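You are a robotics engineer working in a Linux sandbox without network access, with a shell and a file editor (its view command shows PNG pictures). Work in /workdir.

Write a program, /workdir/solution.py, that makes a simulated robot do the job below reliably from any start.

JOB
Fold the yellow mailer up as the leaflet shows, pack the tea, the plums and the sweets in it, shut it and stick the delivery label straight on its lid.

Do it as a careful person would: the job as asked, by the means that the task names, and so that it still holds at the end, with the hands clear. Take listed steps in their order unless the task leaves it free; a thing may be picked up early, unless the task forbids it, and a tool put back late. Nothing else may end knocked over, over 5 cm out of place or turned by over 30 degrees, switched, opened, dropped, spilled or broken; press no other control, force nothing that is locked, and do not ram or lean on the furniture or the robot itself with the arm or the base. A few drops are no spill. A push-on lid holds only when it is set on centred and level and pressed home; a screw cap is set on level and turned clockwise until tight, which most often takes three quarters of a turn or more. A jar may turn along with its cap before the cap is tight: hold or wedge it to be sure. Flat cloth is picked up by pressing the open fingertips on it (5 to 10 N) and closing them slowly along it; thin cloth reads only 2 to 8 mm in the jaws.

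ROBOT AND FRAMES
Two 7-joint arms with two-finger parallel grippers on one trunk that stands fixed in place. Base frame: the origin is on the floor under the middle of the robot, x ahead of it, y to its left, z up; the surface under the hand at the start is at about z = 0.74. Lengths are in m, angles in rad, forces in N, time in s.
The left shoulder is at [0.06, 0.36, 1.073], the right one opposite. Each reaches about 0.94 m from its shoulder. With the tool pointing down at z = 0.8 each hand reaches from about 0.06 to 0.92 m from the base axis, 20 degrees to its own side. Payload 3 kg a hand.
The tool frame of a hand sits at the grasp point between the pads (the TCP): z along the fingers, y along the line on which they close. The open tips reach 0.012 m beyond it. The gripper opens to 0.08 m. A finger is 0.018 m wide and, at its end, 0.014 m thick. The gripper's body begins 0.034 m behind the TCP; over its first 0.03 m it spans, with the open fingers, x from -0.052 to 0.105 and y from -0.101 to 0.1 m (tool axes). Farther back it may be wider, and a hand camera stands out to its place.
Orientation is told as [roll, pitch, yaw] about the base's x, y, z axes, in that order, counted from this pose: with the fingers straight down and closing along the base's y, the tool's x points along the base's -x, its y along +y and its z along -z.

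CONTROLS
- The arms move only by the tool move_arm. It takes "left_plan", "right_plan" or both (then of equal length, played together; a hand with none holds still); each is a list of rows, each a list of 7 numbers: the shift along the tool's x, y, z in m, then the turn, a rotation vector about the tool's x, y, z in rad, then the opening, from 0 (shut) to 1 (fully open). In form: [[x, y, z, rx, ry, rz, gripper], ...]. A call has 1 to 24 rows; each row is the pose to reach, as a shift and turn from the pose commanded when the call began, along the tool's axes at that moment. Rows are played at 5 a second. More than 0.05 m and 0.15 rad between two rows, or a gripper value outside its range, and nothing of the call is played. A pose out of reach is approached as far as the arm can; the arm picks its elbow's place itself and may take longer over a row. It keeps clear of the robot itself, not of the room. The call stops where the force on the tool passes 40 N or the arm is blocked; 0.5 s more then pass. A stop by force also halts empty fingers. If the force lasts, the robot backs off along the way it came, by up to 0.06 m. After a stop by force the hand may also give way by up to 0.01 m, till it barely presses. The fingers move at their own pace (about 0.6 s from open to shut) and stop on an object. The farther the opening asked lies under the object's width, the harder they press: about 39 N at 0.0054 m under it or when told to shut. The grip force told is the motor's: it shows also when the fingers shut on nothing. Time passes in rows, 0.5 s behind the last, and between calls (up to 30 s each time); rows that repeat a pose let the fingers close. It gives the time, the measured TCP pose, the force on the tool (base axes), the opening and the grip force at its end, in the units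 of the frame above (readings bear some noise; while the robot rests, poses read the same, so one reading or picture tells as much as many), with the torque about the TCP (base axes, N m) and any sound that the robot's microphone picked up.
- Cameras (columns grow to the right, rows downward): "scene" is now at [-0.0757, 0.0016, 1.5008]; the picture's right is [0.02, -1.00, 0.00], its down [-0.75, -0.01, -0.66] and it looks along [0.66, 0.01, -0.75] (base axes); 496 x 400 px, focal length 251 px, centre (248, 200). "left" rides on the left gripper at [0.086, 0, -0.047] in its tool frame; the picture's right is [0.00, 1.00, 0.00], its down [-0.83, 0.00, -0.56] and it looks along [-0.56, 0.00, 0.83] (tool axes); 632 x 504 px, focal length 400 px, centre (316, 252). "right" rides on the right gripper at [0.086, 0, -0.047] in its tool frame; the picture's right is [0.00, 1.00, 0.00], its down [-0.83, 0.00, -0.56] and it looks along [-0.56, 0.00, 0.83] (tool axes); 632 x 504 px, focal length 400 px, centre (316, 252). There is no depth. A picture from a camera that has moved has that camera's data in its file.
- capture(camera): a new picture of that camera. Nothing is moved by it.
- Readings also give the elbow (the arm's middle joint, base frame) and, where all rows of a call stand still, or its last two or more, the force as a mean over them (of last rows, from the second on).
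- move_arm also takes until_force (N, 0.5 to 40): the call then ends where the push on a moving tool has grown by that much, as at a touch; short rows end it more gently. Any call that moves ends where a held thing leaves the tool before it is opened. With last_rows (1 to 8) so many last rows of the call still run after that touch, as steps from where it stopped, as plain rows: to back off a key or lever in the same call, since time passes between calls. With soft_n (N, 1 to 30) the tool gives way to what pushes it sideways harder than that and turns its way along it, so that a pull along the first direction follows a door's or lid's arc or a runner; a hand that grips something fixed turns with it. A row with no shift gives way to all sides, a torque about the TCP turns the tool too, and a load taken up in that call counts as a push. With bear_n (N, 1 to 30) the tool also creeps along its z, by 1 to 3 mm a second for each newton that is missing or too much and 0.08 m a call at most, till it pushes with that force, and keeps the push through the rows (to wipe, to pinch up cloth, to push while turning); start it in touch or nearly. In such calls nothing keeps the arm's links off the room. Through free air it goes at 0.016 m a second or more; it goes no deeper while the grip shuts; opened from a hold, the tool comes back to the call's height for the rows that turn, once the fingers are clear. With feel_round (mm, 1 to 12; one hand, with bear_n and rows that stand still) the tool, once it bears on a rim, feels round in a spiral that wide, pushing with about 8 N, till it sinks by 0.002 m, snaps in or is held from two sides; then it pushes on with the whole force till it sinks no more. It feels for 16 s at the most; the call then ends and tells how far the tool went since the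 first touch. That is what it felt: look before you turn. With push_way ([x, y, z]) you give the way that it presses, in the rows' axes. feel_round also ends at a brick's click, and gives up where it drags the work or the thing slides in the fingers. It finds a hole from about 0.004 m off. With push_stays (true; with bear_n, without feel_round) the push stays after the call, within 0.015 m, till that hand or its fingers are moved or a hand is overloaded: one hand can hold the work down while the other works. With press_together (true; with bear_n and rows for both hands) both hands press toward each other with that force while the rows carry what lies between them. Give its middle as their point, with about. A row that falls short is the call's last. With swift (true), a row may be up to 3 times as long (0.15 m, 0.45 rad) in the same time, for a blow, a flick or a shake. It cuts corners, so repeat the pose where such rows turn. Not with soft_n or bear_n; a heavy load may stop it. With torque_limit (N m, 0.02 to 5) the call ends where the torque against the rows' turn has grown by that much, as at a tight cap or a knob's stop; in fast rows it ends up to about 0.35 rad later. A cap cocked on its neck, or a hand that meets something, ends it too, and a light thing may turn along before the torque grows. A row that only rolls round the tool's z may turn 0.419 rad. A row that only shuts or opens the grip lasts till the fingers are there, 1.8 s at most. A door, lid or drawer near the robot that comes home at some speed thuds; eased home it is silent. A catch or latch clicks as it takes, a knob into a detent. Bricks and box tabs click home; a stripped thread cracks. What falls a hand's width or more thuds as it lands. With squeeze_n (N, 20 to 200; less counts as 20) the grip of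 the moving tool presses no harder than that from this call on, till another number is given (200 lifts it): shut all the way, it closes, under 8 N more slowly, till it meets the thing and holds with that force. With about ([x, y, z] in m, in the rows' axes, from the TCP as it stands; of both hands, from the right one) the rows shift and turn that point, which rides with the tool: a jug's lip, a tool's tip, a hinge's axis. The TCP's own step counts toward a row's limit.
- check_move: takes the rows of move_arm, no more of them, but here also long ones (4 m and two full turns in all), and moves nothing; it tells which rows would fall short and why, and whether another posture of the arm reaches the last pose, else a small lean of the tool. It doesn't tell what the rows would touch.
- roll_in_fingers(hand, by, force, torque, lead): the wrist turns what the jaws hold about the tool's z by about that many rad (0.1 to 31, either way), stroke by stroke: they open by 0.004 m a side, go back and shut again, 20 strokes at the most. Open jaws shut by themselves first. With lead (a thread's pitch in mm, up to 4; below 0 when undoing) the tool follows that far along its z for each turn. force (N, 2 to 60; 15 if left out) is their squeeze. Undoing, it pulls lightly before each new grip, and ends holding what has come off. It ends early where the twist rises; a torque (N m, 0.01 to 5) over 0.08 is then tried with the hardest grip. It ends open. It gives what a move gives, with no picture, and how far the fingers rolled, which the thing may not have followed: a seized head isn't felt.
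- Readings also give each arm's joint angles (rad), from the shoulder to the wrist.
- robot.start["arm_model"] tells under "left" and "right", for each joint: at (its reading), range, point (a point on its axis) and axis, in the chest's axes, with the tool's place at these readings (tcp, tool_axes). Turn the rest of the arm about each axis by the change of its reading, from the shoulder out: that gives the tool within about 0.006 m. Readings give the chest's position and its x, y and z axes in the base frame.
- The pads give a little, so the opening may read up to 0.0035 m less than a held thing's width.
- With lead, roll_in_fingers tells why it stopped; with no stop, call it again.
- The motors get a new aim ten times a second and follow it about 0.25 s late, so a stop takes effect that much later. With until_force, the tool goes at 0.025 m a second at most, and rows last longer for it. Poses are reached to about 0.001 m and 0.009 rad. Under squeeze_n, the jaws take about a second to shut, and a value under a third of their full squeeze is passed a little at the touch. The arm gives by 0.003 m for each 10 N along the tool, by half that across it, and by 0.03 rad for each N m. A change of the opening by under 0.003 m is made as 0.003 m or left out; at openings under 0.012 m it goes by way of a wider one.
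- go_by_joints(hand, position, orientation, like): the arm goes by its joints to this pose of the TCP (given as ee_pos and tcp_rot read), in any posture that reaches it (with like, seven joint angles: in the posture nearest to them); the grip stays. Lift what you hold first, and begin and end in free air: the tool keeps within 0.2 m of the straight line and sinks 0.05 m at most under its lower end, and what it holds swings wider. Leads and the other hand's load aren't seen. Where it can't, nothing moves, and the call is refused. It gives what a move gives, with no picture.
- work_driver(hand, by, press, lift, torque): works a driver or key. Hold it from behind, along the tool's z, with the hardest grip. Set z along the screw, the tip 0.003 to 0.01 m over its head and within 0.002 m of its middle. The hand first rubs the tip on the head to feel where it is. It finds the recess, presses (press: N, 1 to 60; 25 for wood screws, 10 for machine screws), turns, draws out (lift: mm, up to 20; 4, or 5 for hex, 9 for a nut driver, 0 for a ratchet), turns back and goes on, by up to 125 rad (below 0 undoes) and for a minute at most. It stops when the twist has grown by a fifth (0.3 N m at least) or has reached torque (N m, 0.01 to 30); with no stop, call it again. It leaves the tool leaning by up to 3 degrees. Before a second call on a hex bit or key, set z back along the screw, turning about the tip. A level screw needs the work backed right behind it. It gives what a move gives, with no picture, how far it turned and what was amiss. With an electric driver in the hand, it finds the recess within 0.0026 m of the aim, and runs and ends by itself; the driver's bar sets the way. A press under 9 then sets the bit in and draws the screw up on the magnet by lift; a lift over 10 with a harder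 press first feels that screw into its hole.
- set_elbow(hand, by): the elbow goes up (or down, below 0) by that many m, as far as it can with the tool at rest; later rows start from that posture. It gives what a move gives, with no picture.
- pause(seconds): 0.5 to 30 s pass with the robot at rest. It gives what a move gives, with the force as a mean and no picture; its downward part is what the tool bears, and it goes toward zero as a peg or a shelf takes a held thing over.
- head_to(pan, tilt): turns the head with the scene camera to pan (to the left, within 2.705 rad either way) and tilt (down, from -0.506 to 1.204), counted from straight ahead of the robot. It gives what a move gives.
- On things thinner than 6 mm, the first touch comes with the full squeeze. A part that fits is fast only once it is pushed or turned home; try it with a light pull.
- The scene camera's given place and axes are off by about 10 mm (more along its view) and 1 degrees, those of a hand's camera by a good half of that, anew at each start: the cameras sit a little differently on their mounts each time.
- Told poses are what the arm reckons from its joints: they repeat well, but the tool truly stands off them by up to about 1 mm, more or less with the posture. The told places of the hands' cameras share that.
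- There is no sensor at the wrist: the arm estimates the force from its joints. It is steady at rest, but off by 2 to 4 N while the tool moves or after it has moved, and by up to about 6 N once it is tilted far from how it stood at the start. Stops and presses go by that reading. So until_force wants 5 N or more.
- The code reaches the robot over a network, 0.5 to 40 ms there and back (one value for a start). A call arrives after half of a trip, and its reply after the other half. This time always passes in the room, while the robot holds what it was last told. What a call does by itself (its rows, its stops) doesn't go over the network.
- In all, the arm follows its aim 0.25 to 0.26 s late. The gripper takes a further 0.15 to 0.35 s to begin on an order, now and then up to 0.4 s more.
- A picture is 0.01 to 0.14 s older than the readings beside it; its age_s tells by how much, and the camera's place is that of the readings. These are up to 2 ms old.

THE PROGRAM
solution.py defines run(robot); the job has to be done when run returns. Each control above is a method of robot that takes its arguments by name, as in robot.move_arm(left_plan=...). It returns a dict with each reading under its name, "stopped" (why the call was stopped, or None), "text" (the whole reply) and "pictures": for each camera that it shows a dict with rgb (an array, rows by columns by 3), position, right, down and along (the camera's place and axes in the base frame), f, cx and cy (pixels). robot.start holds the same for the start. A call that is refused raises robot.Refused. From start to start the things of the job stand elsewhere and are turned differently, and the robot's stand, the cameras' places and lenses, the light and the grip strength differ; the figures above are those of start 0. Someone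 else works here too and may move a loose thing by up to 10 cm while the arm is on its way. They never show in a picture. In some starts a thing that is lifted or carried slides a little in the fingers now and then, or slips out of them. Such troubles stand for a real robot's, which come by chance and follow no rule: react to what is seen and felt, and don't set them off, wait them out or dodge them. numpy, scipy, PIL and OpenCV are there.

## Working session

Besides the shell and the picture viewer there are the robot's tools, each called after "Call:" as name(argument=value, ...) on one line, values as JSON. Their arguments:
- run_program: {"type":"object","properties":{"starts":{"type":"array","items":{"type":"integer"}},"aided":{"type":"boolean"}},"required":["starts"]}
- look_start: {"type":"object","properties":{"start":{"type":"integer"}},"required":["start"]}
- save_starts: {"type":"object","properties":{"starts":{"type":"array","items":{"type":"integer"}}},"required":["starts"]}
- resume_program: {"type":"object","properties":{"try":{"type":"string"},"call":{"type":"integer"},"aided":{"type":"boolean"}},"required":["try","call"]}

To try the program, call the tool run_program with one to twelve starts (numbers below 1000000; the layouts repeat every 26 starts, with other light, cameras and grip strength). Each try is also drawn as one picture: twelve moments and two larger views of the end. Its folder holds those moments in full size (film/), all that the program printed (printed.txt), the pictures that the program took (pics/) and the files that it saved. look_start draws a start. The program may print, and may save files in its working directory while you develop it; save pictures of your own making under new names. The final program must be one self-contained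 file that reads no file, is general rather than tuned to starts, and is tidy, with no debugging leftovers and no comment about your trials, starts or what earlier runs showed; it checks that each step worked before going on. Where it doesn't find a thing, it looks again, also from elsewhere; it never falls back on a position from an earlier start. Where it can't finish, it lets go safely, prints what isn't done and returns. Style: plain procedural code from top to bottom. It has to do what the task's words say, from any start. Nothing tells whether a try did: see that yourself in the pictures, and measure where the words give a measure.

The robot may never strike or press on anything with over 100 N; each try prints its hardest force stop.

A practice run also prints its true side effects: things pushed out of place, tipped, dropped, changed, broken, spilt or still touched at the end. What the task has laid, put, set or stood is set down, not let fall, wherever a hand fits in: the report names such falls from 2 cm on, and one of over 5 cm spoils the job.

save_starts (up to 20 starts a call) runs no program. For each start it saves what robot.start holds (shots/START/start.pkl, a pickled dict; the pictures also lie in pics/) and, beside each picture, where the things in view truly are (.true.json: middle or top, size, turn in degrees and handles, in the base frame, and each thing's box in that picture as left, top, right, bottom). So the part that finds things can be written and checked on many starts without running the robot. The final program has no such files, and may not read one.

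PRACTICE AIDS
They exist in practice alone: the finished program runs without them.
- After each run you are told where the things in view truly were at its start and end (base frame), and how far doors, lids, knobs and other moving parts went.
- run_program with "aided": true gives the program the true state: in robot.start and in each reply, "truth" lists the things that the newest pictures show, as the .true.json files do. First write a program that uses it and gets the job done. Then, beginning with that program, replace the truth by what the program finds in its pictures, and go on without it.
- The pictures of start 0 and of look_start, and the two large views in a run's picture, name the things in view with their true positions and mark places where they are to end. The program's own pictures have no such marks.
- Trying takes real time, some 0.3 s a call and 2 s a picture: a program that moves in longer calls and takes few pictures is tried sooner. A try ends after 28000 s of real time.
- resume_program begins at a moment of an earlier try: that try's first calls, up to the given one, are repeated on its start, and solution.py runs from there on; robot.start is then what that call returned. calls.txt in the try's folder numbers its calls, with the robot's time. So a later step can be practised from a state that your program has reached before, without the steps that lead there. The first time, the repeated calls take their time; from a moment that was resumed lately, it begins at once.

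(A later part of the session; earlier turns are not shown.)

```bash
cd /workdir && cat dev/src/d2_plan.py && sed -n 1,230p dev/src/e_fold.py
```

```text
# ---------------------------------------------------------------- making room
# A zone is a list of rectangles (left, right, front, back) in the mailer's frame.

BLANK = [(-0.23, 0.23, -0.06, 0.06), (-0.15, 0.15, -0.12, 0.225), (-0.085, 0.085, 0.2, 0.287)]
LOW_WORK = BLANK + [(-0.31, 0.31, -0.04, 0.05)]
HIGH_WORK = BLANK + [(-0.385, 0.385, -0.07, 0.05), (-0.35, 0.35, -0.09, 0.1), (-0.27, 0.27, -0.125, 0.175)]
OVERHANG = 0.02         # of the front wall, while the first creases are made


def wing_zone(side):
    return [(*sorted([0, 0.3 * side]), 0, 0.19), (*sorted([0, 0.26 * side]), 0, 0.31)]


def room(points, places, zone):
    """How far each point lies outside the zone at each of the places; below 0 inside."""
    offset = np.reshape(points, (1, -1, 2)) - np.reshape(places, (-1, 1, 3))[..., :2]
    yaw = np.reshape(places, (-1, 3))[:, 2:]
    x = offset[..., 0] * np.cos(yaw) + offset[..., 1] * np.sin(yaw)
    y = offset[..., 1] * np.cos(yaw) - offset[..., 0] * np.sin(yaw)
    gaps = []
    for left, right, front, back in zone:
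        across, along = np.maximum(left - x, x - right), np.maximum(front - y, y - back)
        gaps.append(np.hypot(np.maximum(across, 0), np.maximum(along, 0)) + np.minimum(np.maximum(across, along), 0))
    return np.min(gaps, 0)


def crowding(places, low, high):
    """For each place, a cost for how near the feeder, the leaflet and the robot are, and the room left to each carton."""
    feeder = placed([(x, FEEDER_BEHIND + y, 0) for x in (-0.06, 0, 0.06) for y in (-0.06, 0, 0.06)], world['label'])[:, :2]
    fixed = np.vstack([feeder, world['leaflet'][::4], world['leaflet'][-1:], [(0.14, y) for y in np.arange(-0.2, 0.21, 0.05)]])
    gap = room(fixed, places, high).min(1)
    cost = 300 * np.maximum(0.012 - gap, 0) + 25 * np.maximum(0.04 - gap, 0)
    return cost, room([place[:2] for place in world['cartons'].values()], places, low)


def route(start, goal, bow=(0, 0), turns=0):
    """Places from start to goal, along a line that is bent aside by `bow`."""
    change = vec(*(goal - start)[:2], wrap(goal[2] - start[2]) + 2 * np.pi * turns)
    return np.array([start + change * part + vec(*bow, 0) * np.sin(np.pi * part) for part in np.linspace(0, 1, 25)])


def route_cost(places):
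    cost, cartons = crowding(places, BLANK, BLANK)
    length = np.linalg.norm(np.diff(places * vec(1, 1, 0.2), axis=0), axis=1).sum()
    off_table = max(world['edge'] + 0.09 - places[:, 0].min(), 0)
    return cost.max() + 0.2 * cost.mean() + 0.4 * (cartons.min(0) < 0.055).sum() + 3 * length + 200 * off_table


def best_route(goal):
    """The cheapest way for the flat blank to `goal`, and its cost."""
    start = world['mailer']
    turn = wrap(goal[2] - start[2])
    routes = [route(start, goal, (x, y), turns) for x in (-0.05, 0, 0.05) for y in (-0.1, -0.05, 0, 0.05, 0.1)
              for turns in [0] + [-np.sign(turn)] * int(abs(turn) > 2)]
    costs = [route_cost(places) for places in routes]
    return routes[int(np.argmin(costs))], min(costs)


def choose_places():
    """Chooses where the blank is creased at the table's edge, where it is then folded, and which hand works at the edge."""
    places = np.array([(x, y, yaw * DEG) for x in np.arange(max(0.42, world['edge'] + 0.1), 0.57, 0.015)
                       for y in np.arange(-0.2, 0.35, 0.02) for yaw in range(-114, -65, 6)])
    plans = []
    for side in HAND:
        cost, cartons = crowding(places, LOW_WORK, HIGH_WORK + wing_zone(side))
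        cost += 0.4 * (cartons < 0.055).sum(1) + (((places - vec(0.49, 0, -90 * DEG)) / vec(0.07, 0.25, 0.5)) ** 2).sum(1)
        work = places[cost.argmin()]
        for y in np.arange(0, 0.27, 0.03) * side:
            edge = vec(world['edge'] + 0.119 - OVERHANG, y, -90 * DEG)
            total = cost.min() + best_route(edge)[1] + route_cost(route(edge, work)) + ((abs(y) - 0.07) / 0.2) ** 2
            plans.append((total, side, edge, work))
    _, world['edge hand'], world['edge place'], world['work place'] = min(plans, key=lambda plan: plan[0])
    log('plan', round(_, 2), world['edge hand'], world['edge place'], world['work place'])


def clear_way(places):
    """Moves the cartons that lie on the blank's way, or where the hands will work, to bare spots."""
    places = np.vstack([places, route(world['edge place'], world['work place'])])

    def room_at(points):
        return np.minimum(room(points, places, BLANK).min(0), room(points, world['work place'], LOW_WORK)[0])

    def distance_to(points):
        return np.linalg.norm(world['bare'][:, None] - np.reshape(points, (-1, 2)), axis=2).min(1)

    for name in CARTONS:
        if room_at(world['cartons'][name][:2]) < 0.05:
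            reach = distance_to((0.06, 0.36))
            spare = np.min([room_at(world['bare']) - 0.07, distance_to(world['leaflet']) - 0.15, distance_to(world['label'][:2]) - 0.25,
                            distance_to([world['cartons'][other][:2] for other in CARTONS if other != name]) - 0.115,
                            reach - 0.33, 0.75 - reach], 0)
            cost = distance_to(world['cartons'][name][:2]) - 30 * np.minimum(spare, 0)
            attempt(set_aside, name, world['bare'][cost.argmin()])


# ---------------------------------------------------------------- folding
# Poses are written for the right hand on the right half and mirrored by `side`.

def press_card(side, point, axes, width, force, doing='pressing'):
    """Pins the card to the table with both finger tips."""
    x, y = point
    tipped = max(0.1 - y, 0) * np.sin(world['folds']['rock'] * DEG)
    move(side, pose_at(side, (x, y, 0.10), axes, width), pose_at(side, (x, y, 0.025 + tipped), axes, width))
    resync(side)
    move(side, pose_at(side, (x, y, 0.012), axes, width), step=0.004)
    check(feel(side, pose_at(side, (x, y, -0.003), axes, width), step=0.001), 'the card was not felt')
    bear_down(side, force, doing)
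    world['folds']['rock'] = 0


def hold_flap(side):
    if world['doing'][side] != 'holding the flap':
        press_card(side, (0.18, 0), tool_axes(0, (18, 0)), FULL, 25, 'holding the flap')


def drag_mailer(goal):
    """Slides the flat blank toward `goal` under the finger tips of both hands."""
    start = world['mailer']
    change = vec(*(goal - start)[:2], wrap(goal[2] - start[2]))
    line = way(-90 - (start[2] + change[2] / 2) / DEG)
    axes = {side: tool_axes(-90 * side, (8, -10 * side)) for side in HAND}

    def tips(side, part):
        place = start + change * part
        return vec(*place[:2], 0) + about_z(place[2]) @ vec(*(vec(0, 0.015) + side * 0.11 * line), 0)

    def above(side, height):
        return tips(side, 0) + UP * (TABLE + TIP + height), axes[side], 0

    stop = move_both({side: [above(side, 0.09), above(side, 0.025)] for side in HAND})
    check(not stop, stop)
    for side in HAND:
        resync(side)
        move(side, above(side, 0.010), step=0.005)
        check(feel(side, above(side, -0.002)), 'the blank was not felt')
    low = {side: aim(side)[0] - UP * 0.0028 - tips(side, 0) for side in HAND}
    count = int(max(np.linalg.norm(tips(side, 1.15) - tips(side, 0)) for side in HAND) / 0.006) + 2
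    move_both({side: [(low[side] + tips(side, part), axes[side], 0) for part in [0, 0, *np.linspace(0, 1.15, count)]]
               for side in HAND}, ease=False)
    world['mailer'] = goal
    move_both({side: [shifted(aim(side), UP * 0.01), shifted(aim(side), UP * 0.09), view_pose(side)] for side in HAND})
    world['doing'] = dict.fromkeys(HAND, 'parked')
    look('rock')


def bring_to_edge():
    """Drags the blank till its front wall overhangs the table's edge."""
    goal = world['edge place']
    for _ in range(16):
        overhang = world['edge'] - in_base([(-0.08, -0.119, 0), (0.08, -0.119, 0)])[:, 0]
        if abs(overhang - OVERHANG).max() < 0.008 and abs(world['mailer'][1] - goal[1]) < 0.025:
            return
        places = best_route(goal)[0]
        clear_way(places)
        ahead = places - places[0]
        straight = ahead[-1, :2] * np.linspace(0, 1, len(ahead))[:, None]
        beyond = (abs(ahead[:, 2]) > 35 * DEG) | (np.linalg.norm(ahead[:, :2], axis=1) > 0.13)
        beyond[9:] |= abs(ahead[:, :2] - straight).max() > 0.01
        drag_mailer(places[max(np.append(beyond, True).argmax() - 1, 1)])
    raise Failed('the blank could not be brought to the edge of the table')


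def pinch_front_wall(side, angle, x=0.06):
    """Holds the mailer by its front wall, which then stands at `angle`."""
    axes = turned(vec(90 - angle, 0, 0) * DEG) @ tool_axes(0, (15, 0))
    grip = vec(x, -0.058, HALF_CARD) + 0.036 * vec(0, -way(angle)[0], way(angle)[1])
    move(side, pose_at(side, grip - axes[:, 2] * 0.08, axes, 0.06), pose_at(side, grip - axes[:, 2] * 0.035, axes, 0.06))
    resync(side)
    move(side, pose_at(side, grip, axes, 0.06), step=0.01)
    set_width(side, 0, squeeze_n=60)
    note('pinched front', side)
    check(0.001 < reading(side, 'opening') < 0.008, 'the front wall was not gripped')


def let_go(side, width=0.04, height=0.06):
    set_width(side, width)
    move(side, shifted(aim(side), -aim(side)[1][:, 2] * height), step=0.02)
    resync(side)


def lift_front_edge(side, x, crease, angles, spare, dwell):
    """A pad gets under the overhanging front edge and carries it round the crease at y = `crease`."""
    reach = 0.119 + crease

    def at(angle, gap=0.0):
        lean = np.interp(angle, [0, 15, 55, 75], [22, 28, 28, 15])
        width = np.interp(angle, [45, 80], [FULL, 0.03])
        slope = max(angle, 90 - lean)
        edge = vec(0, crease, HALF_CARD) + reach * vec(0, -way(angle)[0], way(angle)[1])
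        edge -= HALF_CARD * vec(0, way(angle)[1], way(angle)[0])
        tip = edge + 0.014 * vec(0, way(slope)[0], -way(slope)[1]) - gap * vec(0, *way(lean))
        return pose_at(side, tip + vec(x, 0, 0), tool_axes(0, (8, -lean)), width, (0, width / 2, TIP))

    start = at(angles[0], 0.008)
    move(side, shifted(start, UP * 0.10), shifted(start, -start[1][:, 2] * 0.03))
    resync(side)
    move(side, start, at(angles[0]), step=0.006)
    for chunk in np.array_split(angles, 3):
        move(side, *[at(angle) for angle in chunk], ease=False)
        note('edge %d' % chunk[-1], side)
    wait(dwell)
    back = [at(angle) for angle in angles[::-1] if angle > spare]
    move(side, *back, at(spare, 0.01), shifted(at(spare, 0.02), UP * 0.04), step=0.015, ease=False)
    resync(side)


def wing_stroke(side, rest, top):
    """Poses in which the right hand's rear pad carries the lid wing round the back crease."""
    stroke = []
    for angle in np.concatenate([np.arange(rest, rest + 24, 3), np.arange(rest + 24, top + 1, 4)]):
        bent = {'back': angle, 'lid': 7 * min(1, (angle - rest) / 24)}
        axes, shift = panel_places(bent)['wing', 1]
        edge, slope = axes @ vec(0.108, 0.217, 0) + shift, angle + bent['lid']
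        ramp = np.interp(slope, [35, 60], [20, 0])
        lean = np.interp(slope, [15, 60, 100], [12, 25, 35])
        bearing = np.interp(slope, [35, 80], [71, 90])
        tool = tool_axes(bearing - 90, ramp * way(bearing) + vec(lean, 0))
        point = edge - 0.018 * vec(0, *way(max(slope, 90 - ramp)))
        width = np.interp(slope, [45, 90], [FULL, 0.04])
        stroke.append((pose_at(side, point, tool, width, (0, -width / 2, TIP)), bent))
    return stroke


def sweep_wing(side, rest, top, dwell):
    path = [pose for pose, _ in wing_stroke(side, rest, top)]
    frame = about_z(world['mailer'][2])
    back, out = frame @ vec(side * 0.004, 0.012, 0), frame @ vec(side * 0.07, 0, 0)
    move(side, shifted(path[0], back + out + UP * 0.06), shifted(path[0], back + out))
    resync(side)
    move(side, shifted(path[0], back), path[0], step=0.01)
    for chunk in np.array_split(range(len(path)), 3):
        move(side, *[path[i] for i in chunk], ease=False)
        note('wing', side)
    wait(dwell)
    move(side, *path[-2:10:-2], shifted(path[11], back), shifted(path[11], back + out))
    resync(side)


def slide_mailer(side, goal):
    """Slides the mailer to `goal` by the hand that grips it."""
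    start, held = world['mailer'], aim(side)
    turn = about_z(wrap(goal[2] - start[2]))
    move(side, (vec(*goal[:2], 0) + turn @ (held[0] - vec(*start[:2], 0)) + UP * 0.001, turn @ held[1], 0), step=0.012)
    world['mailer'] = goal


def crease_back_wall():
    side = world['edge hand']
    bring_to_edge()
    press_card(-side, (0.06, 0.072), tool_axes(-90, (0, 35)), 0.05, 22)
    lift_front_edge(side, 0.03, 0.058, np.arange(0, 55, 2), 8, 5)
    park_both()
    look('back', 'rock')
    check(world['folds']['back'] > 12, 'the back crease did not take')


def raise_front_wall():
    """Raises the front wall at the table's edge and slides the mailer by it to where it is folded."""
    side, folds = world['edge hand'], world['folds']
    if folds['front'] < 55:
        bring_to_edge()
    press_card(-side, (0.055, -0.002), tool_axes(-90, (0, 23)), 0.06, 27)
    look()
    if folds['front'] < 55:
        lift_front_edge(side, 0.075, -0.058, np.concatenate([np.arange(0, 24, 3), np.arange(24, 135, 6)]), 55, 12)
        park(side)
        look('front')
        check(folds['front'] > 55, 'the front wall did not stay up')
    pinch_front_wall(side, folds['front'], 0.075)
    park(-side, world['work place'])
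    slide_mailer(side, world['work place'])
    look()
    hold_flap(-side)
    let_go(side)
    park(side)
    look('front')
    check(np.linalg.norm((world['mailer'] - world['work place']) * vec(1, 1, 0.2)) < 0.025, 'the mailer did not slide along')


def raise_back_wall():
    side = world['edge hand']
    hold_flap(-side)
    sweep_wing(side, world['folds']['back'] + 2, 130, 12)
    park(side)
    look('back', 'lid')
    check(world['folds']['back'] > 55, 'the back wall did not stay up')


def ear_place(end, wall, ear, radius, height):
    """Point on an ear's outer face at `height` along the wall, and that face's outward normal; end is -1 at the front."""
    up = vec(0, end * way(wall)[0], way(wall)[1])
    inward = vec(0, -end * way(wall)[1], way(wall)[0])
    along = vec(way(ear)[0], 0, 0) + inward * way(ear)[1]
    normal = vec(way(ear)[1], 0, 0) - inward * way(ear)[0]
    return vec(0.095, end * 0.058, HALF_CARD) + up * height + along * radius + normal * HALF_CARD, normal


def ear_stroke(side, end, rest):
    """Poses that sweep an ear round to its wall, which gives way as it is pushed.
    At the back the hand swings round with the ear, so that its body keeps clear of the lid."""
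    stroke = []
    knots = [-20, 10, 50, 70, 90, 110, 140, 170]
    for ear in [-25] + list(range(0, 161, 10)):
        wall = rest + np.interp(ear, [-25, 0, 20, 50, 90, 150], [0, 4, 14, 12, 4, -4])
        if end > 0:
            camera = np.interp(ear, knots, [-10, -10, -35, -48, -62, -75, -90, -90])
            lean = (np.interp(ear, knots, [38, 36, 34, 26, 16, 8, 0, 0]), np.interp(ear, knots, [-6, 0, 0, 0, -2, -3, -8, -10]))
            width, tip = np.interp(ear, knots, [0.08, 0.08, 0.07, 0.05, 0.04, 0.04, 0.04, 0.04]), 0.028
        else:
            camera, lean = 0, (0, -8)
            width, tip = np.interp(ear, [30, 80, 100], [0.04, 0.022, 0.012]), np.interp(ear, [30, 70], [0.022, 0.029])
        height = np.interp(ear, [40, 90], [0.04, 0.03])
        point, normal = ear_place(end, wall, ear, np.interp(ear, [0, 90, 150], [0.042, 0.036, 0.038]), height)
        point[2] = tip
        axes = tool_axes(camera, lean)
        facing = np.clip(3 * axes.T @ -unit(normal * vec(1, 1, 0)), -1, 1)
        spot = (0.009 * facing[0], -width / 2 if end > 0 else width / 2 + 0.014 * max(0, facing[1]), TIP)
        stroke.append((pose_at(side, point, axes, width, spot), wall, ear))
    return stroke


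def fold_ear(side, end, rest):
    path = [pose for pose, _, _ in ear_stroke(side, end, rest)]
    out = about_z(world['mailer'][2]) @ vec(side * 0.06, 0, 0)
    move(side, shifted(path[0], out + UP * 0.06), shifted(path[0], out * (end > 0) + UP * 0.02), path[0])
```

```bash
cd /workdir && sed -n 230,420p dev/src/e_fold.py && cat dev/src/f_pack.py
```

```text
    move(side, shifted(path[0], out + UP * 0.06), shifted(path[0], out * (end > 0) + UP * 0.02), path[0])
    resync(side)
    move(side, *path[:5], step=0.01)
    note('ear 30', side)
    move(side, *path[5:11], step=0.01)
    note('ear 90', side)
    move(side, *path[11:], step=0.01)
    note('ear over', side)
    move(side, *path[-2:7:-1], shifted(path[8], out / 3 + UP * 0.02), shifted(path[8], out + UP * 0.07), step=0.02)
    note('ear rest', side)


def fold_ears(side):
    ears = {1: ('back ear', side), -1: ('front ear', side)}
    if world['doing'][-side] != 'holding the flap':
        park_both()
        hold_flap(-side)
        look()
    for end, ear in ears.items():
        if world['folds'][ear] < 70:
            move(side, pose_at(side, (0.22, 0.06 * end, 0.12), tool_axes(0, (15 + 15 * end, 0)), FULL))
            fold_ear(side, end, 72)
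    park(side)
    look('front', 'back', *ears.values())
    check(min(world['folds'][ear] for ear in ears.values()) > 70, 'an ear sprang back')


def flap_pose(side, x, z, lean, width, back=0.0, y=-0.008):
    """The outer finger's pad, `back` from its tip, at (x, z); the fingers close across the side wall."""
    return pose_at(side, (x, y, z), tool_axes(-90, (lean, 0)), width, (0, -width / 2, TIP - back))


def turned_pose(pose, point, rotvec):
    """A pose turned about a line; both are given in the mailer's frame."""
    turn, centre = turned(about_z(world['mailer'][2]) @ rotvec), in_base(point)
    return centre + turn @ (pose[0] - centre), turn @ pose[1], pose[2]


def raise_side_wall(side, foot):
    """The other hand, which grips the front wall, tips the mailer about x = -`foot`, so that a pad gets under the flap.
    The flap is then carried up and its inner wall is bent inward."""
    def under(angle, gap=0.0):
        lean = np.interp(angle, [40, 66], [25, 14])
        x, z = vec(0.098, HALF_CARD) + 0.129 * way(angle) + HALF_CARD * way(angle - 90) - gap * way(180 - lean)
        return flap_pose(side, x, z, lean, np.interp(angle, [38, 62], [FULL, 0.016]), np.interp(angle, [40, 66], [0.013, 0.028]), -0.015)

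    def gripped(outer, inner, width=0.0):
        x, z = vec(0.098, HALF_CARD) + 0.061 * way(outer) + 0.007 * way(outer + 10) + 0.033 * way(inner)
        return pose_at(side, (x, -0.015, z), tool_axes(-90, (90 - inner, 0)), width)

    def bend(*corners):
        steps = [vec(*a) + (vec(*b) - a) * part for a, b in zip(corners, corners[1:]) for part in (0.25, 0.5, 0.75, 1)]
        move(side, *[gripped(*angles) for angles in steps], ease=False)

    level = aim(-side)
    move(-side, turned_pose(level, (-side * foot, 0, 0), vec(0, -side * 0.027 / (0.2275 + foot), 0)), step=0.004, turn=0.02)
    note('tipped', side)
    start = under(11, 0.010)
    move(side, shifted(start, UP * 0.09), shifted(start, -start[1][:, 2] * 0.03))
    resync(side)
    move(side, start, under(11), step=0.006)
    move(-side, shifted(level, -UP * 0.001), step=0.004, turn=0.02)
    note('under', side)
    move(side, *[under(angle) for angle in range(14, 45, 3)], ease=False)
    note('flap 44', side)
    move(side, *[under(angle) for angle in range(45, 67, 3)], gripped(56, 76, 0.016), ease=False)
    note('flap up', side)
    set_width(side, 0)
    bend((56, 76), (76, 82), (50, 56), (28, 50))
    note('down', side)
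    bend((28, 50), (16, 58), (12, 82), (12, 108))
    note('bent', side)
    wait(4)
    bend((12, 108), (45, 110), (76, 114))
    note('up', side)
    wait(2)
    bend((76, 114), (44, 92))
    let_go(side, 0.03, 0.05)
    note('flap rest', side)


def half_level(side, width):
    """A pose halfway between the view pose and those in which the hand lies level."""
    return pose_at(side, (0.23, -0.04, 0.18), tool_axes(-90, (40, 0)), width)


def ear_hold_pose(side, height, width, x=0.102, y=0.0):
    """A hand lying nearly level, the sides of its finger tips on the top edges of both ears."""
    return pose_at(side, (x, y, height), tool_axes(180, (78, 0)), width, (-0.009, 0, 0.003))


def draw_walls_upright(side):
    """Bears on the two ears of one side and shuts the fingers, which draws the front and back walls upright."""
    move(side, half_level(side, FULL), ear_hold_pose(side, 0.125, FULL, 0.16), ear_hold_pose(side, 0.085, FULL, 0.135))
    resync(side)
    for y, widths in [(0.004, [FULL, 0.07, 0.06, 0.05, 0.04]), (0, [FULL, 0.07, 0.06, 0.05, 0.04, 0.047])]:
        move(side, shifted(aim(side), UP * (TABLE + 0.085 - aim(side)[0][2])), step=0.01)
        move(side, ear_hold_pose(side, 0.072, FULL, y=y), step=0.015)
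        note('B hover', side)
        check(feel(side, ear_hold_pose(side, 0.052, FULL, y=y), step=0.001), 'the ears were not felt')
        top = spot_now(side, (-0.009, 0, 0.003))[2]
        for index, width in enumerate(widths):
            done = min(index / 4, 1)
            pose = ear_hold_pose(side, top - 0.006 - 0.007 * done, width, y=y * (1 - done))
            move(side, pose, pose)
        note('B bite', side)
        if y:
            wait(3)
    bear_down(side, 22)
    note('B hold', side)


def roll_side_wall(side):
    """The inner finger carries the inner wall round and down while the outer finger holds the outer wall upright."""
    move(side, flap_pose(side, 0.252, 0.12, 30, 0.06), flap_pose(side, 0.250, 0.058, 30, 0.06))
    resync(side)
    note('corner', side)
    move(side, flap_pose(side, 0.229, 0.058, 30, 0.06), flap_pose(side, 0.182, 0.071, 30, 0.06), flap_pose(side, 0.137, 0.070, 30, 0.06), step=0.008)
    note('outer up', side)
    move(side, flap_pose(side, 0.130, 0.046, 34, 0.06), flap_pose(side, 0.115, 0.044, 34, 0.06), step=0.005, turn=0.07)
    note('beside', side)
    move(side, flap_pose(side, 0.1, 0.047, 30, 0.045), step=0.005, turn=0.07)
    note('level', side)
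    move(side, flap_pose(side, 0.1, 0.048, 0, 0.04), step=0.005, turn=0.07)
    note('t0', side)
    move(side, flap_pose(side, 0.1, 0.039, 0, 0.034), flap_pose(side, 0.1, 0.030, 0, 0.025), step=0.004)
    note('z30', side)
    move(side, flap_pose(side, 0.102, 0.026, 0, 0.018), step=0.002)


def seat_tabs(side):
    """Pinches the double wall flat, keeps the inner pad against it and presses the ridge with the palm till the tabs click."""
    def straddle(x, z, width):
        return pose_at(side, (x, -0.008, z), tool_axes(-90), width)

    middle, world['heard'] = 0.0945, ''
    move(side, straddle(middle, 0.021, 0.018), step=0.002)
    move(side, straddle(middle, 0.011, 0.018), step=0.0012)
    for _ in range(6):
        if 'click' in world['heard']:
            break
        move(side, straddle(middle, 0.0205, 0.018), step=0.002)
        set_width(side, 0, squeeze_n=60)
        middle = spot_now(side)[0]
        note('pinch %.4f' % middle, side)
        set_width(side, 0.020)
        move(side, straddle(middle + 0.0085, 0.0195, 0.020), step=0.002)
        note('out', side)
        move(side, straddle(middle + 0.0085, 0.010, 0.020), step=0.001)
    move(side, straddle(middle, 0.022, 0.024), straddle(middle, 0.03, 0.024), straddle(middle, 0.09, 0.024), step=0.01)
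    note('rolled', side)
    check('click' in world['heard'], 'the tabs did not click home')


def fold_side_wall(side):
    folds, wall = world['folds'], [(name, side) for name in ('outer', 'top', 'inner')]
    second = folds['outer', -side] > 80
    raised = min(folds['outer', side], folds['inner', side]) > 25
    if world['doing'][-side] != 'parked' or world['doing'][side] != 'parked':
        park_both()
        look()
    if second or not raised:
        pinch_front_wall(-side, 88 if second else 72, 0.069 if second else 0.06)
    if not raised:
        raise_side_wall(side, 0.0995 if second else 0.2275)
        if not second:
            let_go(-side)
            park(-side)
        park(side)
        look('front', wall[0], wall[2])
        check(min(folds['outer', side], folds['inner', side]) > 25, 'the side flap did not stay up')
    if not second:
        draw_walls_upright(-side)
    roll_side_wall(side)
    seat_tabs(side)
    if second:
        let_go(-side, 0.03)
    park_both()
    folds.update(dict.fromkeys(['front', 'back', ('front ear', side), ('back ear', side), *wall], 89))
    look(wall[0])
    check(folds['outer', side] > 82, 'the side wall sprang open')


# ---------------------------------------------------------------- packing
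# The left hand handles the cartons.

FLOOR = 0.003           # the top of the mailer's base
BITE = 0.007            # so much of a carton's height is gripped, which keeps the palm over the walls
BERTHS = {'tea': -0.039, 'plums': 0.041, 'sweets': 0.002}


def round_the_lid(pose):
    """A pose at carrying height beside this one, far enough to the left to clear the lid."""
    x, y, _ = in_mailer(pose[0])
    return in_base((min(x, -0.29) if world['folds']['back'] > 45 else x, y, 0.13)), pose[1], pose[2]


def carton_grip(name, place, bearing):
    width, _, height = CARTONS[name]
    axes = tool_axes(bearing)
    return vec(*place[:2], TABLE + height - BITE + TIP) + 0.006 * axes[:, 0], axes, width + 0.016


def carry(*path, **options):
    move(-1, *path, **options)
    check(reading(-1, 'opening') > 0.015, 'the carton slipped out of the fingers')


def pick_carton(name):
    """Looks at the carton from close above till the hand stands over it, and lifts it. Returns the hand's bearing."""
    bearing, hover = 135, None
    for _ in range(6):
        place = world['cartons'][name]
        bearing += wrap(place[2] / DEG + 90 - bearing, 180)
        grip = carton_grip(name, place, bearing)
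        if hover and np.linalg.norm((grip[0] - hover[0])[:2]) < 0.015 and np.linalg.norm(turn_of(grip[1] @ hover[1].T)) < 0.3:
            break
        detour = [] if hover else [round_the_lid(grip)]
        hover = shifted(grip, UP * 0.07, FULL)
        move(-1, *detour, hover)
        try:
            world['cartons'][name] = find_carton(name, [take_view('left')])
        except Failed:
            move(-1, round_the_lid(hover))
            park(-1)
            world['cartons'][name], hover = find_carton(name, parked_views()), None
        dev_carton(name)
    else:
        raise Failed('the %s could not be made out' % name)
    move(-1, shifted(grip, UP * 0.02))
    resync(-1)
    check(not feel(-1, grip, force=8, step=0.004), 'the fingers met something beside the %s' % name)
    set_width(-1, 0, squeeze_n=20)
    note('gripped ' + name, -1)
    check(abs(reading(-1, 'opening') - CARTONS[name][0]) < 0.007, 'the %s was not gripped' % name)
    carry(shifted(aim(-1), UP * 0.01), shifted(aim(-1), UP * 0.05), step=0.02)
    return bearing


def set_aside(name, spot):
    bearing = pick_carton(name)
    place = vec(*spot, world['cartons'][name][2])
    down = shifted(carton_grip(name, place, bearing), width=0)
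    carry(shifted(down, UP * 0.05), shifted(down, UP * 0.015), step=0.03)
    feel(-1, shifted(down, -UP * 0.002), step=0.0015)
    world['cartons'][name] = place
    let_go(-1, CARTONS[name][0] + 0.012)
    park(-1)


def in_tray(x, height, width):
    """The finger tips across the tray; higher up they keep farther from the lid."""
    return pose_at(-1, (-x, np.interp(height, [0.09, 0.12], [-0.002, -0.025]), height), tool_axes(-90), width)


def spread_cartons():
    """Pushes the first two cartons apart with the backs of the fingers."""
    x = BERTHS['sweets']
    move(-1, in_tray(x, 0.12, 0), in_tray(x, 0.09, 0), in_tray(x, 0.04, 0), step=0.02)
    check(not feel(-1, in_tray(x, 0.020, 0), force=8, step=0.002), 'there is no gap between the cartons')
    move(-1, *[in_tray(x, 0.020, width) for width in (0.014, 0.021, 0.028, 0.028)])
    note('spread', -1)
    move(-1, in_tray(x, 0.020, 0.022), in_tray(x, 0.09, 0.022), in_tray(x, 0.12, 0.022), step=0.02)


def is_packed(name):
    x, y, _ = in_mailer(vec(*world['cartons'][name][:2], TABLE))
    return abs(x) < 0.08 and abs(y) < 0.04


def pack_carton(name):
    width, _, height = CARTONS[name]
    x, low = BERTHS[name], FLOOR + height - BITE
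    if name == 'sweets':
        low = FLOOR + CARTONS['tea'][2] + 0.002
    if not is_packed(name):
        pick_carton(name)
        carry(round_the_lid(aim(-1)), in_tray(-0.27, 0.12, 0), in_tray(x, 0.12, 0), in_tray(x, 0.09, 0), step=0.04)
        resync(-1)
        move(-1, in_tray(x, low + 0.016, 0), step=0.012)
        feel(-1, in_tray(x, low - 0.001, 0), step=0.0015)
        note('down ' + name, -1)
        set_width(-1, width + 0.005)
        move(-1, shifted(aim(-1), UP * 0.012), in_tray(x, 0.09, width + 0.005), in_tray(x, 0.12, FULL), step=0.02)
        world['cartons'][name] = find_carton(name, [take_view('left')])
        dev_carton(name)
        check(is_packed(name), 'the %s is not in the mailer' % name)
    if name == 'plums':
        spread_cartons()
    move(-1, in_tray(-0.27, 0.13, FULL))
    if name == 'sweets':
        park(-1)
        look()
```

```bash
cd /workdir && cat dev/src/g_shut.py dev/src/h_label.py dev/src/i_job.py dev/src/z_dev.py; cat dev/r4.py dev/r6.py
```

```text
# ---------------------------------------------------------------- shutting

def ridge_pose(side, x, height):
    """A level hand with the lower edges of its finger tips at `x` and `height`."""
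    return pose_at(side, (x, -0.012, height), tool_axes(180, (85, 0)), 0.06, (-0.009, 0, TIP))


def hold_ridge(side):
    """Bears on the top of a finished side wall, clear of the lid."""
    if world['doing'][side] == 'holding the ridge':
        return
    park_both()
    move(side, half_level(side, 0.06), ridge_pose(side, 0.14, 0.125), ridge_pose(side, 0.115, 0.085))
    resync(side)
    move(side, ridge_pose(side, 0.11, 0.073), ridge_pose(side, 0.0935, 0.071), step=0.012)
    check(feel(side, ridge_pose(side, 0.0935, 0.055), step=0.001), 'the side wall was not felt')
    bear_down(side, 24, 'holding the ridge')
    look()


def wing_pose(side, wing):
    """A level hand whose front finger has carried the lid wing round to `wing`; the rear finger backs the lid at the end."""
    lid = np.interp(wing, [-20, 0, 20, 50, 90], [0, 3, 10, 8, 0])
    axes, shift = panel_places({'back': 89, 'lid': lid, ('wing', 1): wing})['wing', 1]
    point = axes @ vec(0.0875 + np.interp(wing, [110, 160], [0.04, 0.034]), 0.168, 0) + shift
    width = max(0.0625 - point[1] + np.interp(wing, [110, 150], [0.012, 0]), 0.04 * (wing < 110))
    return pose_at(side, point, tool_axes(180, (80, 0)), width,
                   (0, -width / 2 - 0.014 * np.clip(3 * way(wing)[0], 0, 1), TIP))


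def fold_wing(side):
    hold_ridge(-side)
    path = [wing_pose(side, wing) for wing in [-20, *range(0, 161, 10), 165]]
    out = about_z(world['mailer'][2]) @ vec(side * 0.06, 0, 0)
    move(side, half_level(side, 0.04), shifted(path[0], out + UP * 0.03), shifted(path[0], out / 2))
    resync(side)
    move(side, *path[:5], step=0.01)
    note('wing 30', side)
    move(side, *path[5:11], step=0.01)
    note('wing 90', side)
    move(side, *path[11:], path[-1], step=0.01)
    note('wing over', side)
    wait(2)
    move(side, *path[-2:7:-1], shifted(path[8], out), step=0.02)
    park(side)
    look('lid', ('wing', side))
    check(world['folds']['wing', side] > 84, 'a wing of the lid sprang back')


def tuck_point(lid, tuck, radius, face=HALF_CARD):
    axes, shift = panel_places({'back': 89, 'lid': lid, 'tuck': tuck})['tuck']
    return axes @ vec(0.01, 0.230 + radius, face) + shift


def pinched_tuck(side, lid, tuck, width=0.0, radius=0.033):
    return pose_at(side, tuck_point(lid, tuck, radius), tool_axes(0, (0, 1 - lid - tuck)), width)


def crease_tuck(side):
    """Pinches the tuck flap from above and bends it forward."""
    above = pinched_tuck(side, 0, 0, 0.04, 0.12)
    move(side, shifted(aim(side), UP * (above[0] - aim(side)[0])), above, pinched_tuck(side, 0, 0, 0.04, 0.07))
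    resync(side)
    move(side, pinched_tuck(side, 0, 0, 0.04), step=0.012)
    set_width(side, 0, squeeze_n=60)
    note('tuck pinched', side)
    check(0.001 < reading(side, 'opening') < 0.008, 'the tuck flap was not gripped')
    move(side, *[pinched_tuck(side, -min(10, tuck / 3), tuck) for tuck in range(5, 41, 5)], ease=False)
    note('tuck 40', side)
    move(side, *[pinched_tuck(side, -10, tuck) for tuck in range(45, 81, 5)], ease=False)
    note('tuck 80', side)
    wait(3)
    move(side, *[pinched_tuck(side, lid, tuck) for lid, tuck in [(-7, 70), (-3, 56), (0, 42)]], ease=False)
    let_go(side, 0.04, 0.045)
    note('tuck rest', side)


def lid_point(lid, radius):
    axes, shift = panel_places({'back': 89, 'lid': lid})['lid']
    return axes @ vec(0.01, 0.118 + radius, 0) + shift


def tucking_pose(side, lid, tuck, radius):
    """The front pad lies on the outside of the tuck flap; the rear finger closes in on the lid as the corner sharpens."""
    front, rear = tuck_point(lid, tuck, radius, 0), lid_point(lid, 0.06)
    chord = rear - front
    lean = np.interp(tuck, [60, 108], [-35, -np.arctan2(chord[2], chord[1]) / DEG])
    width = np.interp(tuck, [92, 108], [FULL, np.linalg.norm(chord)])
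    return pose_at(side, front, tool_axes(0, (0, lean)), width, (0, width / 2, TIP))


def lid_pose(side, lid, radius, width, lean=0):
    """The rear finger's tip on the lid, `radius` from its hinge."""
    return pose_at(side, lid_point(lid, radius), tool_axes(0, (0, lean)), width, (0, -width / 2, TIP))


TUCKING = [(0, 20, 0.045), (0, 42, 0.045), (8, 58, 0.044), (16, 76, 0.042), (26, 92, 0.04), (38, 104, 0.036), (48, 112, 0.032),
           (58, 112, 0.029), (70, 110, 0.027)]


def tuck_lid_in(side):
    path = [tucking_pose(side, *state) for state in TUCKING]
    move(side, shifted(path[0], UP * 0.03), path[0])
    resync(side)
    for index in range(1, len(path), 2):
        move(side, *path[index:index + 2], step=0.007, ease=False)
        note('tucking %s' % (TUCKING[index + 1],), side)
    move(side, *[lid_pose(side, 71, 0.06, width, -9) for width in (0.055, 0.063, 0.071, FULL, FULL)], ease=False)
    note('on lid', side)
    move(side, lid_pose(side, 80, 0.06, FULL, -8), lid_pose(side, 92, 0.06, FULL, -3), step=0.002, ease=False)
    note('92', side)
    move(side, shifted(aim(side), UP * 0.04), step=0.01)
    note('off', side)
    set_width(side, 0.012)
    move(side, lid_pose(side, 70, 0.085, 0.012), lid_pose(side, 82, 0.085, 0.012), step=0.01)
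    feel(side, lid_pose(side, 98, 0.085, 0.012), force=15, step=0.0012)
    note('home', side)
    wait(5)
    draw_back(side)


def shut_lid():
    hold_ridge(1)
    if world['folds']['tuck'] < 30:
        crease_tuck(-1)
    tuck_lid_in(-1)
    park_both()
    world['folds']['tuck'] = 90
    look('lid')
    check(world['folds']['lid'] > 86, 'the lid did not stay shut')


# ---------------------------------------------------------------- the label
# The right hand handles the label.

LABEL_SPOT = (0.02, 0.002, 0)       # where the leaflet shows it on the lid


def label_pose(place, y, height, width=0.0, lean=35):
    """The hand leaning toward the free end of a label at `place`, with its tips `y` from the label's middle."""
    return pose_at(1, (0, y, height), tool_axes(0, (0, -lean)), width, place=place)


def prepare_for(path):
    """Goes high over a path, in a posture from which the wrist can follow it."""
    for wrist in (0, -2.3, 2.3):
        try:
            swing(1, shifted(path[0], UP * (TABLE + 0.3 - path[0][0][2])), wrist)
        except Failed:
            continue
        text = world['robot'].check_move(right_plan=plan_rows(aim(1), path))['text']
        log('posture', wrist, np.round(reading(1, 'joint angles'), 2), text[:150])
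        if 'fall short' not in text:
            return
    raise Failed('the label is out of reach')


def take_label():
    """The lower pad lifts the free end, the fingers pinch it and peel the label off its feeder."""
    find_label()
    place, top = world['label'], FEEDER[2]
    path = [label_pose(place, y, top + z, 0.033) for y, z in [(-0.045, 0.035), (-0.026, -0.003), (-0.0202, -0.003), (-0.0202, 0.01)]]
    prepare_for(path)
    move(1, path[0])
    resync(1)
    move(1, *path[1:], step=0.004)
    note('label lifted', 1)
    set_width(1, 0, squeeze_n=20)
    note('label pinched', 1)
    move(1, *[label_pose(place, y, top + z) for y, z in [(-0.015, 0.032), (-0.006, 0.05), (0.004, 0.065)]], step=0.005, ease=False)
    move(1, label_pose(place, 0.004, 0.25), step=0.03)
    note('label peeled', 1)


def laying_path(place):
    """The far end of the label meets the lid, and the rest is rolled down till only the pinched end stands up."""
    hanging = [label_pose(place, y, LID_TOP + z) for y, z in [(0.005, 0.075), (0.004, 0.054), (-0.007, 0.044), (-0.0145, 0.032), (-0.018, 0.021)]]
    return hanging + [label_pose(place, y, LID_TOP + z, lean=lean) for y, z, lean in [(-0.017, 0.013, 25), (-0.014, 0.011, 10), (-0.012, 0.012, -6)]]


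def peel_finger_off(place):
    """The rear finger pins the label to the lid while the front one, which sticks to the glue, draws away."""
    def opening(width, height, lean):
        return pose_at(1, (0, -0.0115, LID_TOP + height), tool_axes(0, (0, lean)), width, (0, width / 2, TIP), place)

    move(1, *[opening(width, 0.0145, lean) for width, lean in [(0.012, 6), (0.018, 8), (0.024, 10), (0.03, 13), (0.03, 13)]], ease=False)
    note('label opened', 1)
    check(feel(1, opening(0.03, 0.0, 13), force=8), 'the label was not felt')
    position, axes, width = aim(1)
    note('label pinned', 1)
    move(1, *[(position + axes[:, 1] * (wider - width) / 2, axes, wider) for wider in [*np.arange(width, FULL, 0.004), FULL, FULL]], ease=False)
    note('label peeled', 1)
    move(1, shifted(aim(1), UP * 0.03), step=0.008)
    note('label off', 1)


def lay_label():
    place = vec(*in_base(LABEL_SPOT)[:2], world['mailer'][2])
    path = laying_path(place)
    prepare_for(path)
    move(1, path[0], step=0.03)
    resync(1)
    note('label over', 1)
    move(1, *path[1:5], step=0.003, ease=False)
    note('label touching', 1)
    move(1, *path[5:], step=0.003, turn=0.08, ease=False)
    note('label down', 1)
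    peel_finger_off(place)


def smooth_label():
    def over(y, height):
        return pose_at(1, vec(*LABEL_SPOT) + (0, y, LID_TOP + height), tool_axes(-90), 0.022)

    move(1, over(0.026, 0.04))
    for y in (0.026, 0, -0.026):
        move(1, over(y, 0.02), over(y, 0.008), step=0.012)
        check(feel(1, over(y, -0.012), force=9, step=0.001), 'the lid was not felt')
        note('label pressed', 1)
        wait(1)
        move(1, over(y, 0.02), step=0.012)


def stick_label():
    take_label()
    lay_label()
    park(1)
    look()
    smooth_label()
    park(1)
    look()


# ---------------------------------------------------------------- the job

def let_all_go():
    """Sets down what a hand carries, lets go of the card and takes both hands clear."""
    for side in sorted(HAND, key=lambda side: world['doing'][side] != 'moving'):
        if world['doing'][side] == 'parked':
            continue
        resync(side)
        if aim(side)[2] == 0:
            if reading(side, 'opening') > 0.015:
                feel(side, shifted(aim(side), UP * (TABLE + TIP - aim(side)[0][2])), step=0.003)
            move_both({side: [shifted(aim(side), width=reading(side, 'opening') + 0.02)]})
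        draw_back(side)
        park(side)


def attempt(step, *arguments, panels=()):
    """Does a step; when it fails, takes the hands clear, looks at how things stand and does it again."""
    for tries_left in (2, 1, 0):
        try:
            return step(*arguments)
        except Failed as trouble:
            log('   FAILED', step.__name__, arguments, trouble)
            note('at failure')
            if not tries_left:
                raise
            print('Once more, as %s.' % trouble)
            let_all_go()
            if step in (set_aside, pack_carton):
                world['cartons'][arguments[0]] = find_carton(arguments[0], parked_views())
            if step is not survey:
                look(*panels)


def job():
    """The steps: what each does, its function and arguments, and the panels that it moves."""
    yield 'finding the things', survey, (), ()
    yield 'choosing where to work', choose_places, (), ()
    yield 'creasing the back wall', crease_back_wall, (), ('back', 'rock')
    yield 'raising the front wall', raise_front_wall, (), ('front', 'back', 'rock')
    yield 'raising the back wall', raise_back_wall, (), ('back', 'lid', 'rock')
    for side in (world['edge hand'], -world['edge hand']):
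        yield 'folding the ears in', fold_ears, (side,), ('front', 'back', ('front ear', side), ('back ear', side))
    for side in HAND:
        yield 'folding the side walls', fold_side_wall, (side,), ('front', 'back', ('outer', side), ('top', side), ('inner', side))
    for name in CARTONS:
        yield 'packing the ' + name, pack_carton, (name,), ()
    for side in HAND:
        yield 'folding the wings of the lid', fold_wing, (side,), ('lid', ('wing', side))
    yield 'shutting the lid', shut_lid, (), ('lid', 'tuck')
    yield 'sticking the label on', stick_label, (), ()


def run(robot):
    world.update(robot=robot, reading=robot.start, heard='', doing=dict.fromkeys(HAND, 'moving'), edge=0.4, cartons={},
                 mounts={camera: np.zeros(6) for camera in CAMERAS}, folds=dict.fromkeys([*PANELS, 'rock'], 0.0))
    world['aim'] = {side: measured(side) for side in HAND}
    dev_init(robot)
    for task, step, arguments, panels in job():
        try:
            attempt(step, *arguments, panels=panels)
            dev_step(task)
        except (Failed, robot.Refused) as trouble:
            print('Not done: %s and all that follows it, as %s.' % (task, trouble))
            try:
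                let_all_go()
            except (Failed, robot.Refused):
                print('The hands could not be taken clear.')
            return
    print('The mailer is folded, packed, shut and labelled.')


# ---------------------------------------------------------------- dev harness
import builtins, os, pickle, time, copy
np.set_printoptions(precision=4, suppress=True, linewidth=200)
SHORT = {'front wall': 'front', 'back wall': 'back', 'lid': 'lid', 'tuck flap': 'tuck'}
for _s, _h in HAND.items():
    for _a, _b in [('front ear', 'front ear'), ('back ear', 'back ear'), ('lid wing', 'wing'), ('outer wall', 'outer'), ('wall top', 'top'), ('inner wall', 'inner')]:
        SHORT[_h + ' ' + _a] = (_b, _s)
TRUE, P, CALLS, SHOTS, DATA, HEARD, LAST = {}, {}, [0], [], [], [''], {}
def log(*a):
    with open('log.txt', 'a') as f: builtins.print(*a, file=f)
def nm(k): return k if isinstance(k, str) else 'LR'[k[1] > 0] + ''.join(w[0] if ' ' in k[0] else w[:3] for w in k[0].split())
def take_truth(r):
    for t in r.get('truth') or []:
        n = t['name'].replace('yellow mailer ', '')
        TRUE[SHORT.get(n, n)] = dict(t, call=CALLS[0])
def changes():
    out = []
    for k, t in TRUE.items():
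        if 'now' in t and abs(t['now'] - LAST.get(k, 0)) > 1.5:
            out.append(f"{nm(k)}={t['now']:.0f}"); LAST[k] = t['now']
    t = TRUE.get('yellow mailer')
    if t and 'mailer' in world:
        d = in_mailer(t['centre']) * 1000
        out.insert(0, f"M[{d[0]:.0f},{d[1]:.0f},{wrap(t['yaw'] - world['mailer'][2] / DEG, 360):.0f}]t{t['tilt']}")
    return ' '.join(out)
def note(tag, side=None):
    if 'mailer' not in world: return
    r = world['reading']
    fs = ' '.join(f"{HAND[s][0]}{np.round(about_z(-world['mailer'][2]) @ reading(s, 'force')).astype(int).tolist()}w{reading(s, 'opening') * 1000:.1f}".replace(' ', '') for s in (-1, 1) if world['doing'][s] != 'parked')
    if P.get('shots') or tag == 'at failure': world['robot'].capture(camera='scene')
    if tag.startswith('label') and 'delivery label' in TRUE:
        t = TRUE['delivery label']; fs += f" label{np.round(in_mailer(t['centre']) * 1000)} y{wrap(t['yaw'] - world['mailer'][2] / DEG, 360):.0f} t{t['tilt']} {t['foot_top_z']}"
    log(f"t{r['t']:.0f} c{CALLS[0]} {tag}: {changes()} | {fs} {HEARD[0]}"); HEARD[0] = ''
class Counting:
    def __init__(self, robot): self.r = robot; self.start = robot.start; self.Refused = robot.Refused
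    def __getattr__(self, n):
        f = getattr(self.r, n)
        def g(**k):
            CALLS[0] += 1
            try: r = f(**k)
            except self.Refused as e:
                log('   REFUSED', CALLS[0], n, str(e)[:200]); raise
            take_truth(r); HEARD[0] += str(r.get('heard') or '')
            if n == 'capture':
                SHOTS.append(dict(camera=k['camera'], reading={a: b for a, b in world['reading'].items() if a not in ('pictures', 'truth', 'text')}, truth=r.get('truth'), call=CALLS[0]))
            if r.get('stopped') and 'until_force' not in k: log('   STOP', CALLS[0], r['stopped'][:110])
            for l in r.get('text', '').split('\n'):
                if ('short' in l or 'out of reach' in l) and n not in ('capture', 'set_elbow', 'check_move'): log('   TEXT', CALLS[0], l[:200])
            return r
        return g
def dev_init(robot):
    world['robot'] = Counting(robot); take_truth(robot.start)
def record(kind, count, **more):
    DATA.append(dict(kind=kind, shots=list(range(len(SHOTS) - count, len(SHOTS))), true=copy.deepcopy(TRUE), call=CALLS[0], t=world['reading']['t'],
                     world=copy.deepcopy({k: v for k, v in world.items() if k not in ('robot', 'reading', 'bare')}), **more))
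    pickle.dump((DATA, SHOTS), open('data.pkl', 'wb'))
def dev_look(views, panels, values, fit):
    record('look', len(views), panels=panels, values=values)
    t = TRUE.get('yellow mailer')
    if not t:
        log(f"t{world['reading']['t']:.0f} c{CALLS[0]} LOOK fit{fit:.2f} {values['x']:.3f} {values['y']:.3f} {values['yaw']:.1f}", ' '.join(f"{nm(k)}={values[k]:.0f}" for k in panels)); return values
    true = {k: TRUE[k]['now'] for k in world['folds'] if k in TRUE and 'now' in TRUE[k]}
    true['rock'] = t['tilt'] if t['tilt'] > 3 else 0
    back = 0.058 * (1 - np.cos(true['rock'] * DEG)) * way(t['yaw'] + 90)
    true.update(x=t['centre'][0] - back[0], y=t['centre'][1] - back[1], yaw=t['yaw'])
    err = ' '.join(f"{nm(k)}={true.get(k, -1):.0f}{values[k] - true.get(k, 0):+.0f}" for k in world['folds'] if k in panels or abs(values[k] - true.get(k, values[k])) > 6)
    log(f"t{world['reading']['t']:.0f} c{CALLS[0]} LOOK{len(views)} fit{fit:.2f} at {true['x']:.3f} {true['y']:.3f} {true['yaw']:.0f} err[{(values['x'] - true['x']) * 1000:.1f},{(values['y'] - true['y']) * 1000:.1f},{wrap(values['yaw'] - true['yaw'], 360):.1f}] {err} || {changes().partition(' ')[2]}")
    if P.get('truth') and (true['back'] > 5 if 'back' in true else False):
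        return {**values, **true}
    return values
def dev_survey():
    record('survey', len(SHOTS))
    log(f"t{world['reading']['t']:.0f} edge {world['edge']:.4f} mailer {world['mailer']} leaflet {world['leaflet'][[0, -1]].ravel()} bare {len(world['bare'])}")
    for n in CARTONS: dev_carton(n)
    t = TRUE.get('delivery label')
    if t: log('   label err', np.round((world['label'][:2] - t['centre'][:2]) * 1000, 1), round(wrap(world['label'][2] / DEG - t['yaw'], 360), 1))
def dev_carton(n):
    record('carton', 1, name=n)
    t, p = TRUE.get(n), world['cartons'][n]
    if t: log('   ', n, 'at', np.round(in_mailer(t['centre']) * 1000), 'tilt', t['tilt'], 'err', np.round((p[:2] - t['centre'][:2]) * 1000, 1), round(wrap(p[2] / DEG - t['yaw'], 180), 1))
    else: log('   ', n, 'seen at', np.round(in_mailer(vec(*p[:2], TABLE)) * 1000), round(wrap((p[2] - world['mailer'][2]) / DEG, 180)))
class Enough(Exception): pass
def dev_step(task):
    log(f"t{world['reading']['t']:.0f} c{CALLS[0]} DONE {task}")
    if P.get('last') == task: raise Enough()
_run = run
def run(robot):
    try: _run(robot)
    except Enough: pass
    except Exception:
        import traceback; log(traceback.format_exc()); raise
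P.update(truth=1)
_note = note
def note(tag, side=None):
    if tag.startswith('label'):
        for c in ('left', 'right'): world['robot'].capture(camera=c)
    _note(tag, side)
def job():
    global LID_TOP
    LID_TOP = 0.003
    yield 'finding the things', survey, (), ()
    yield 'label', stick_label, (), ()
def attempt(step, *a, panels=()): return step(*a)
```

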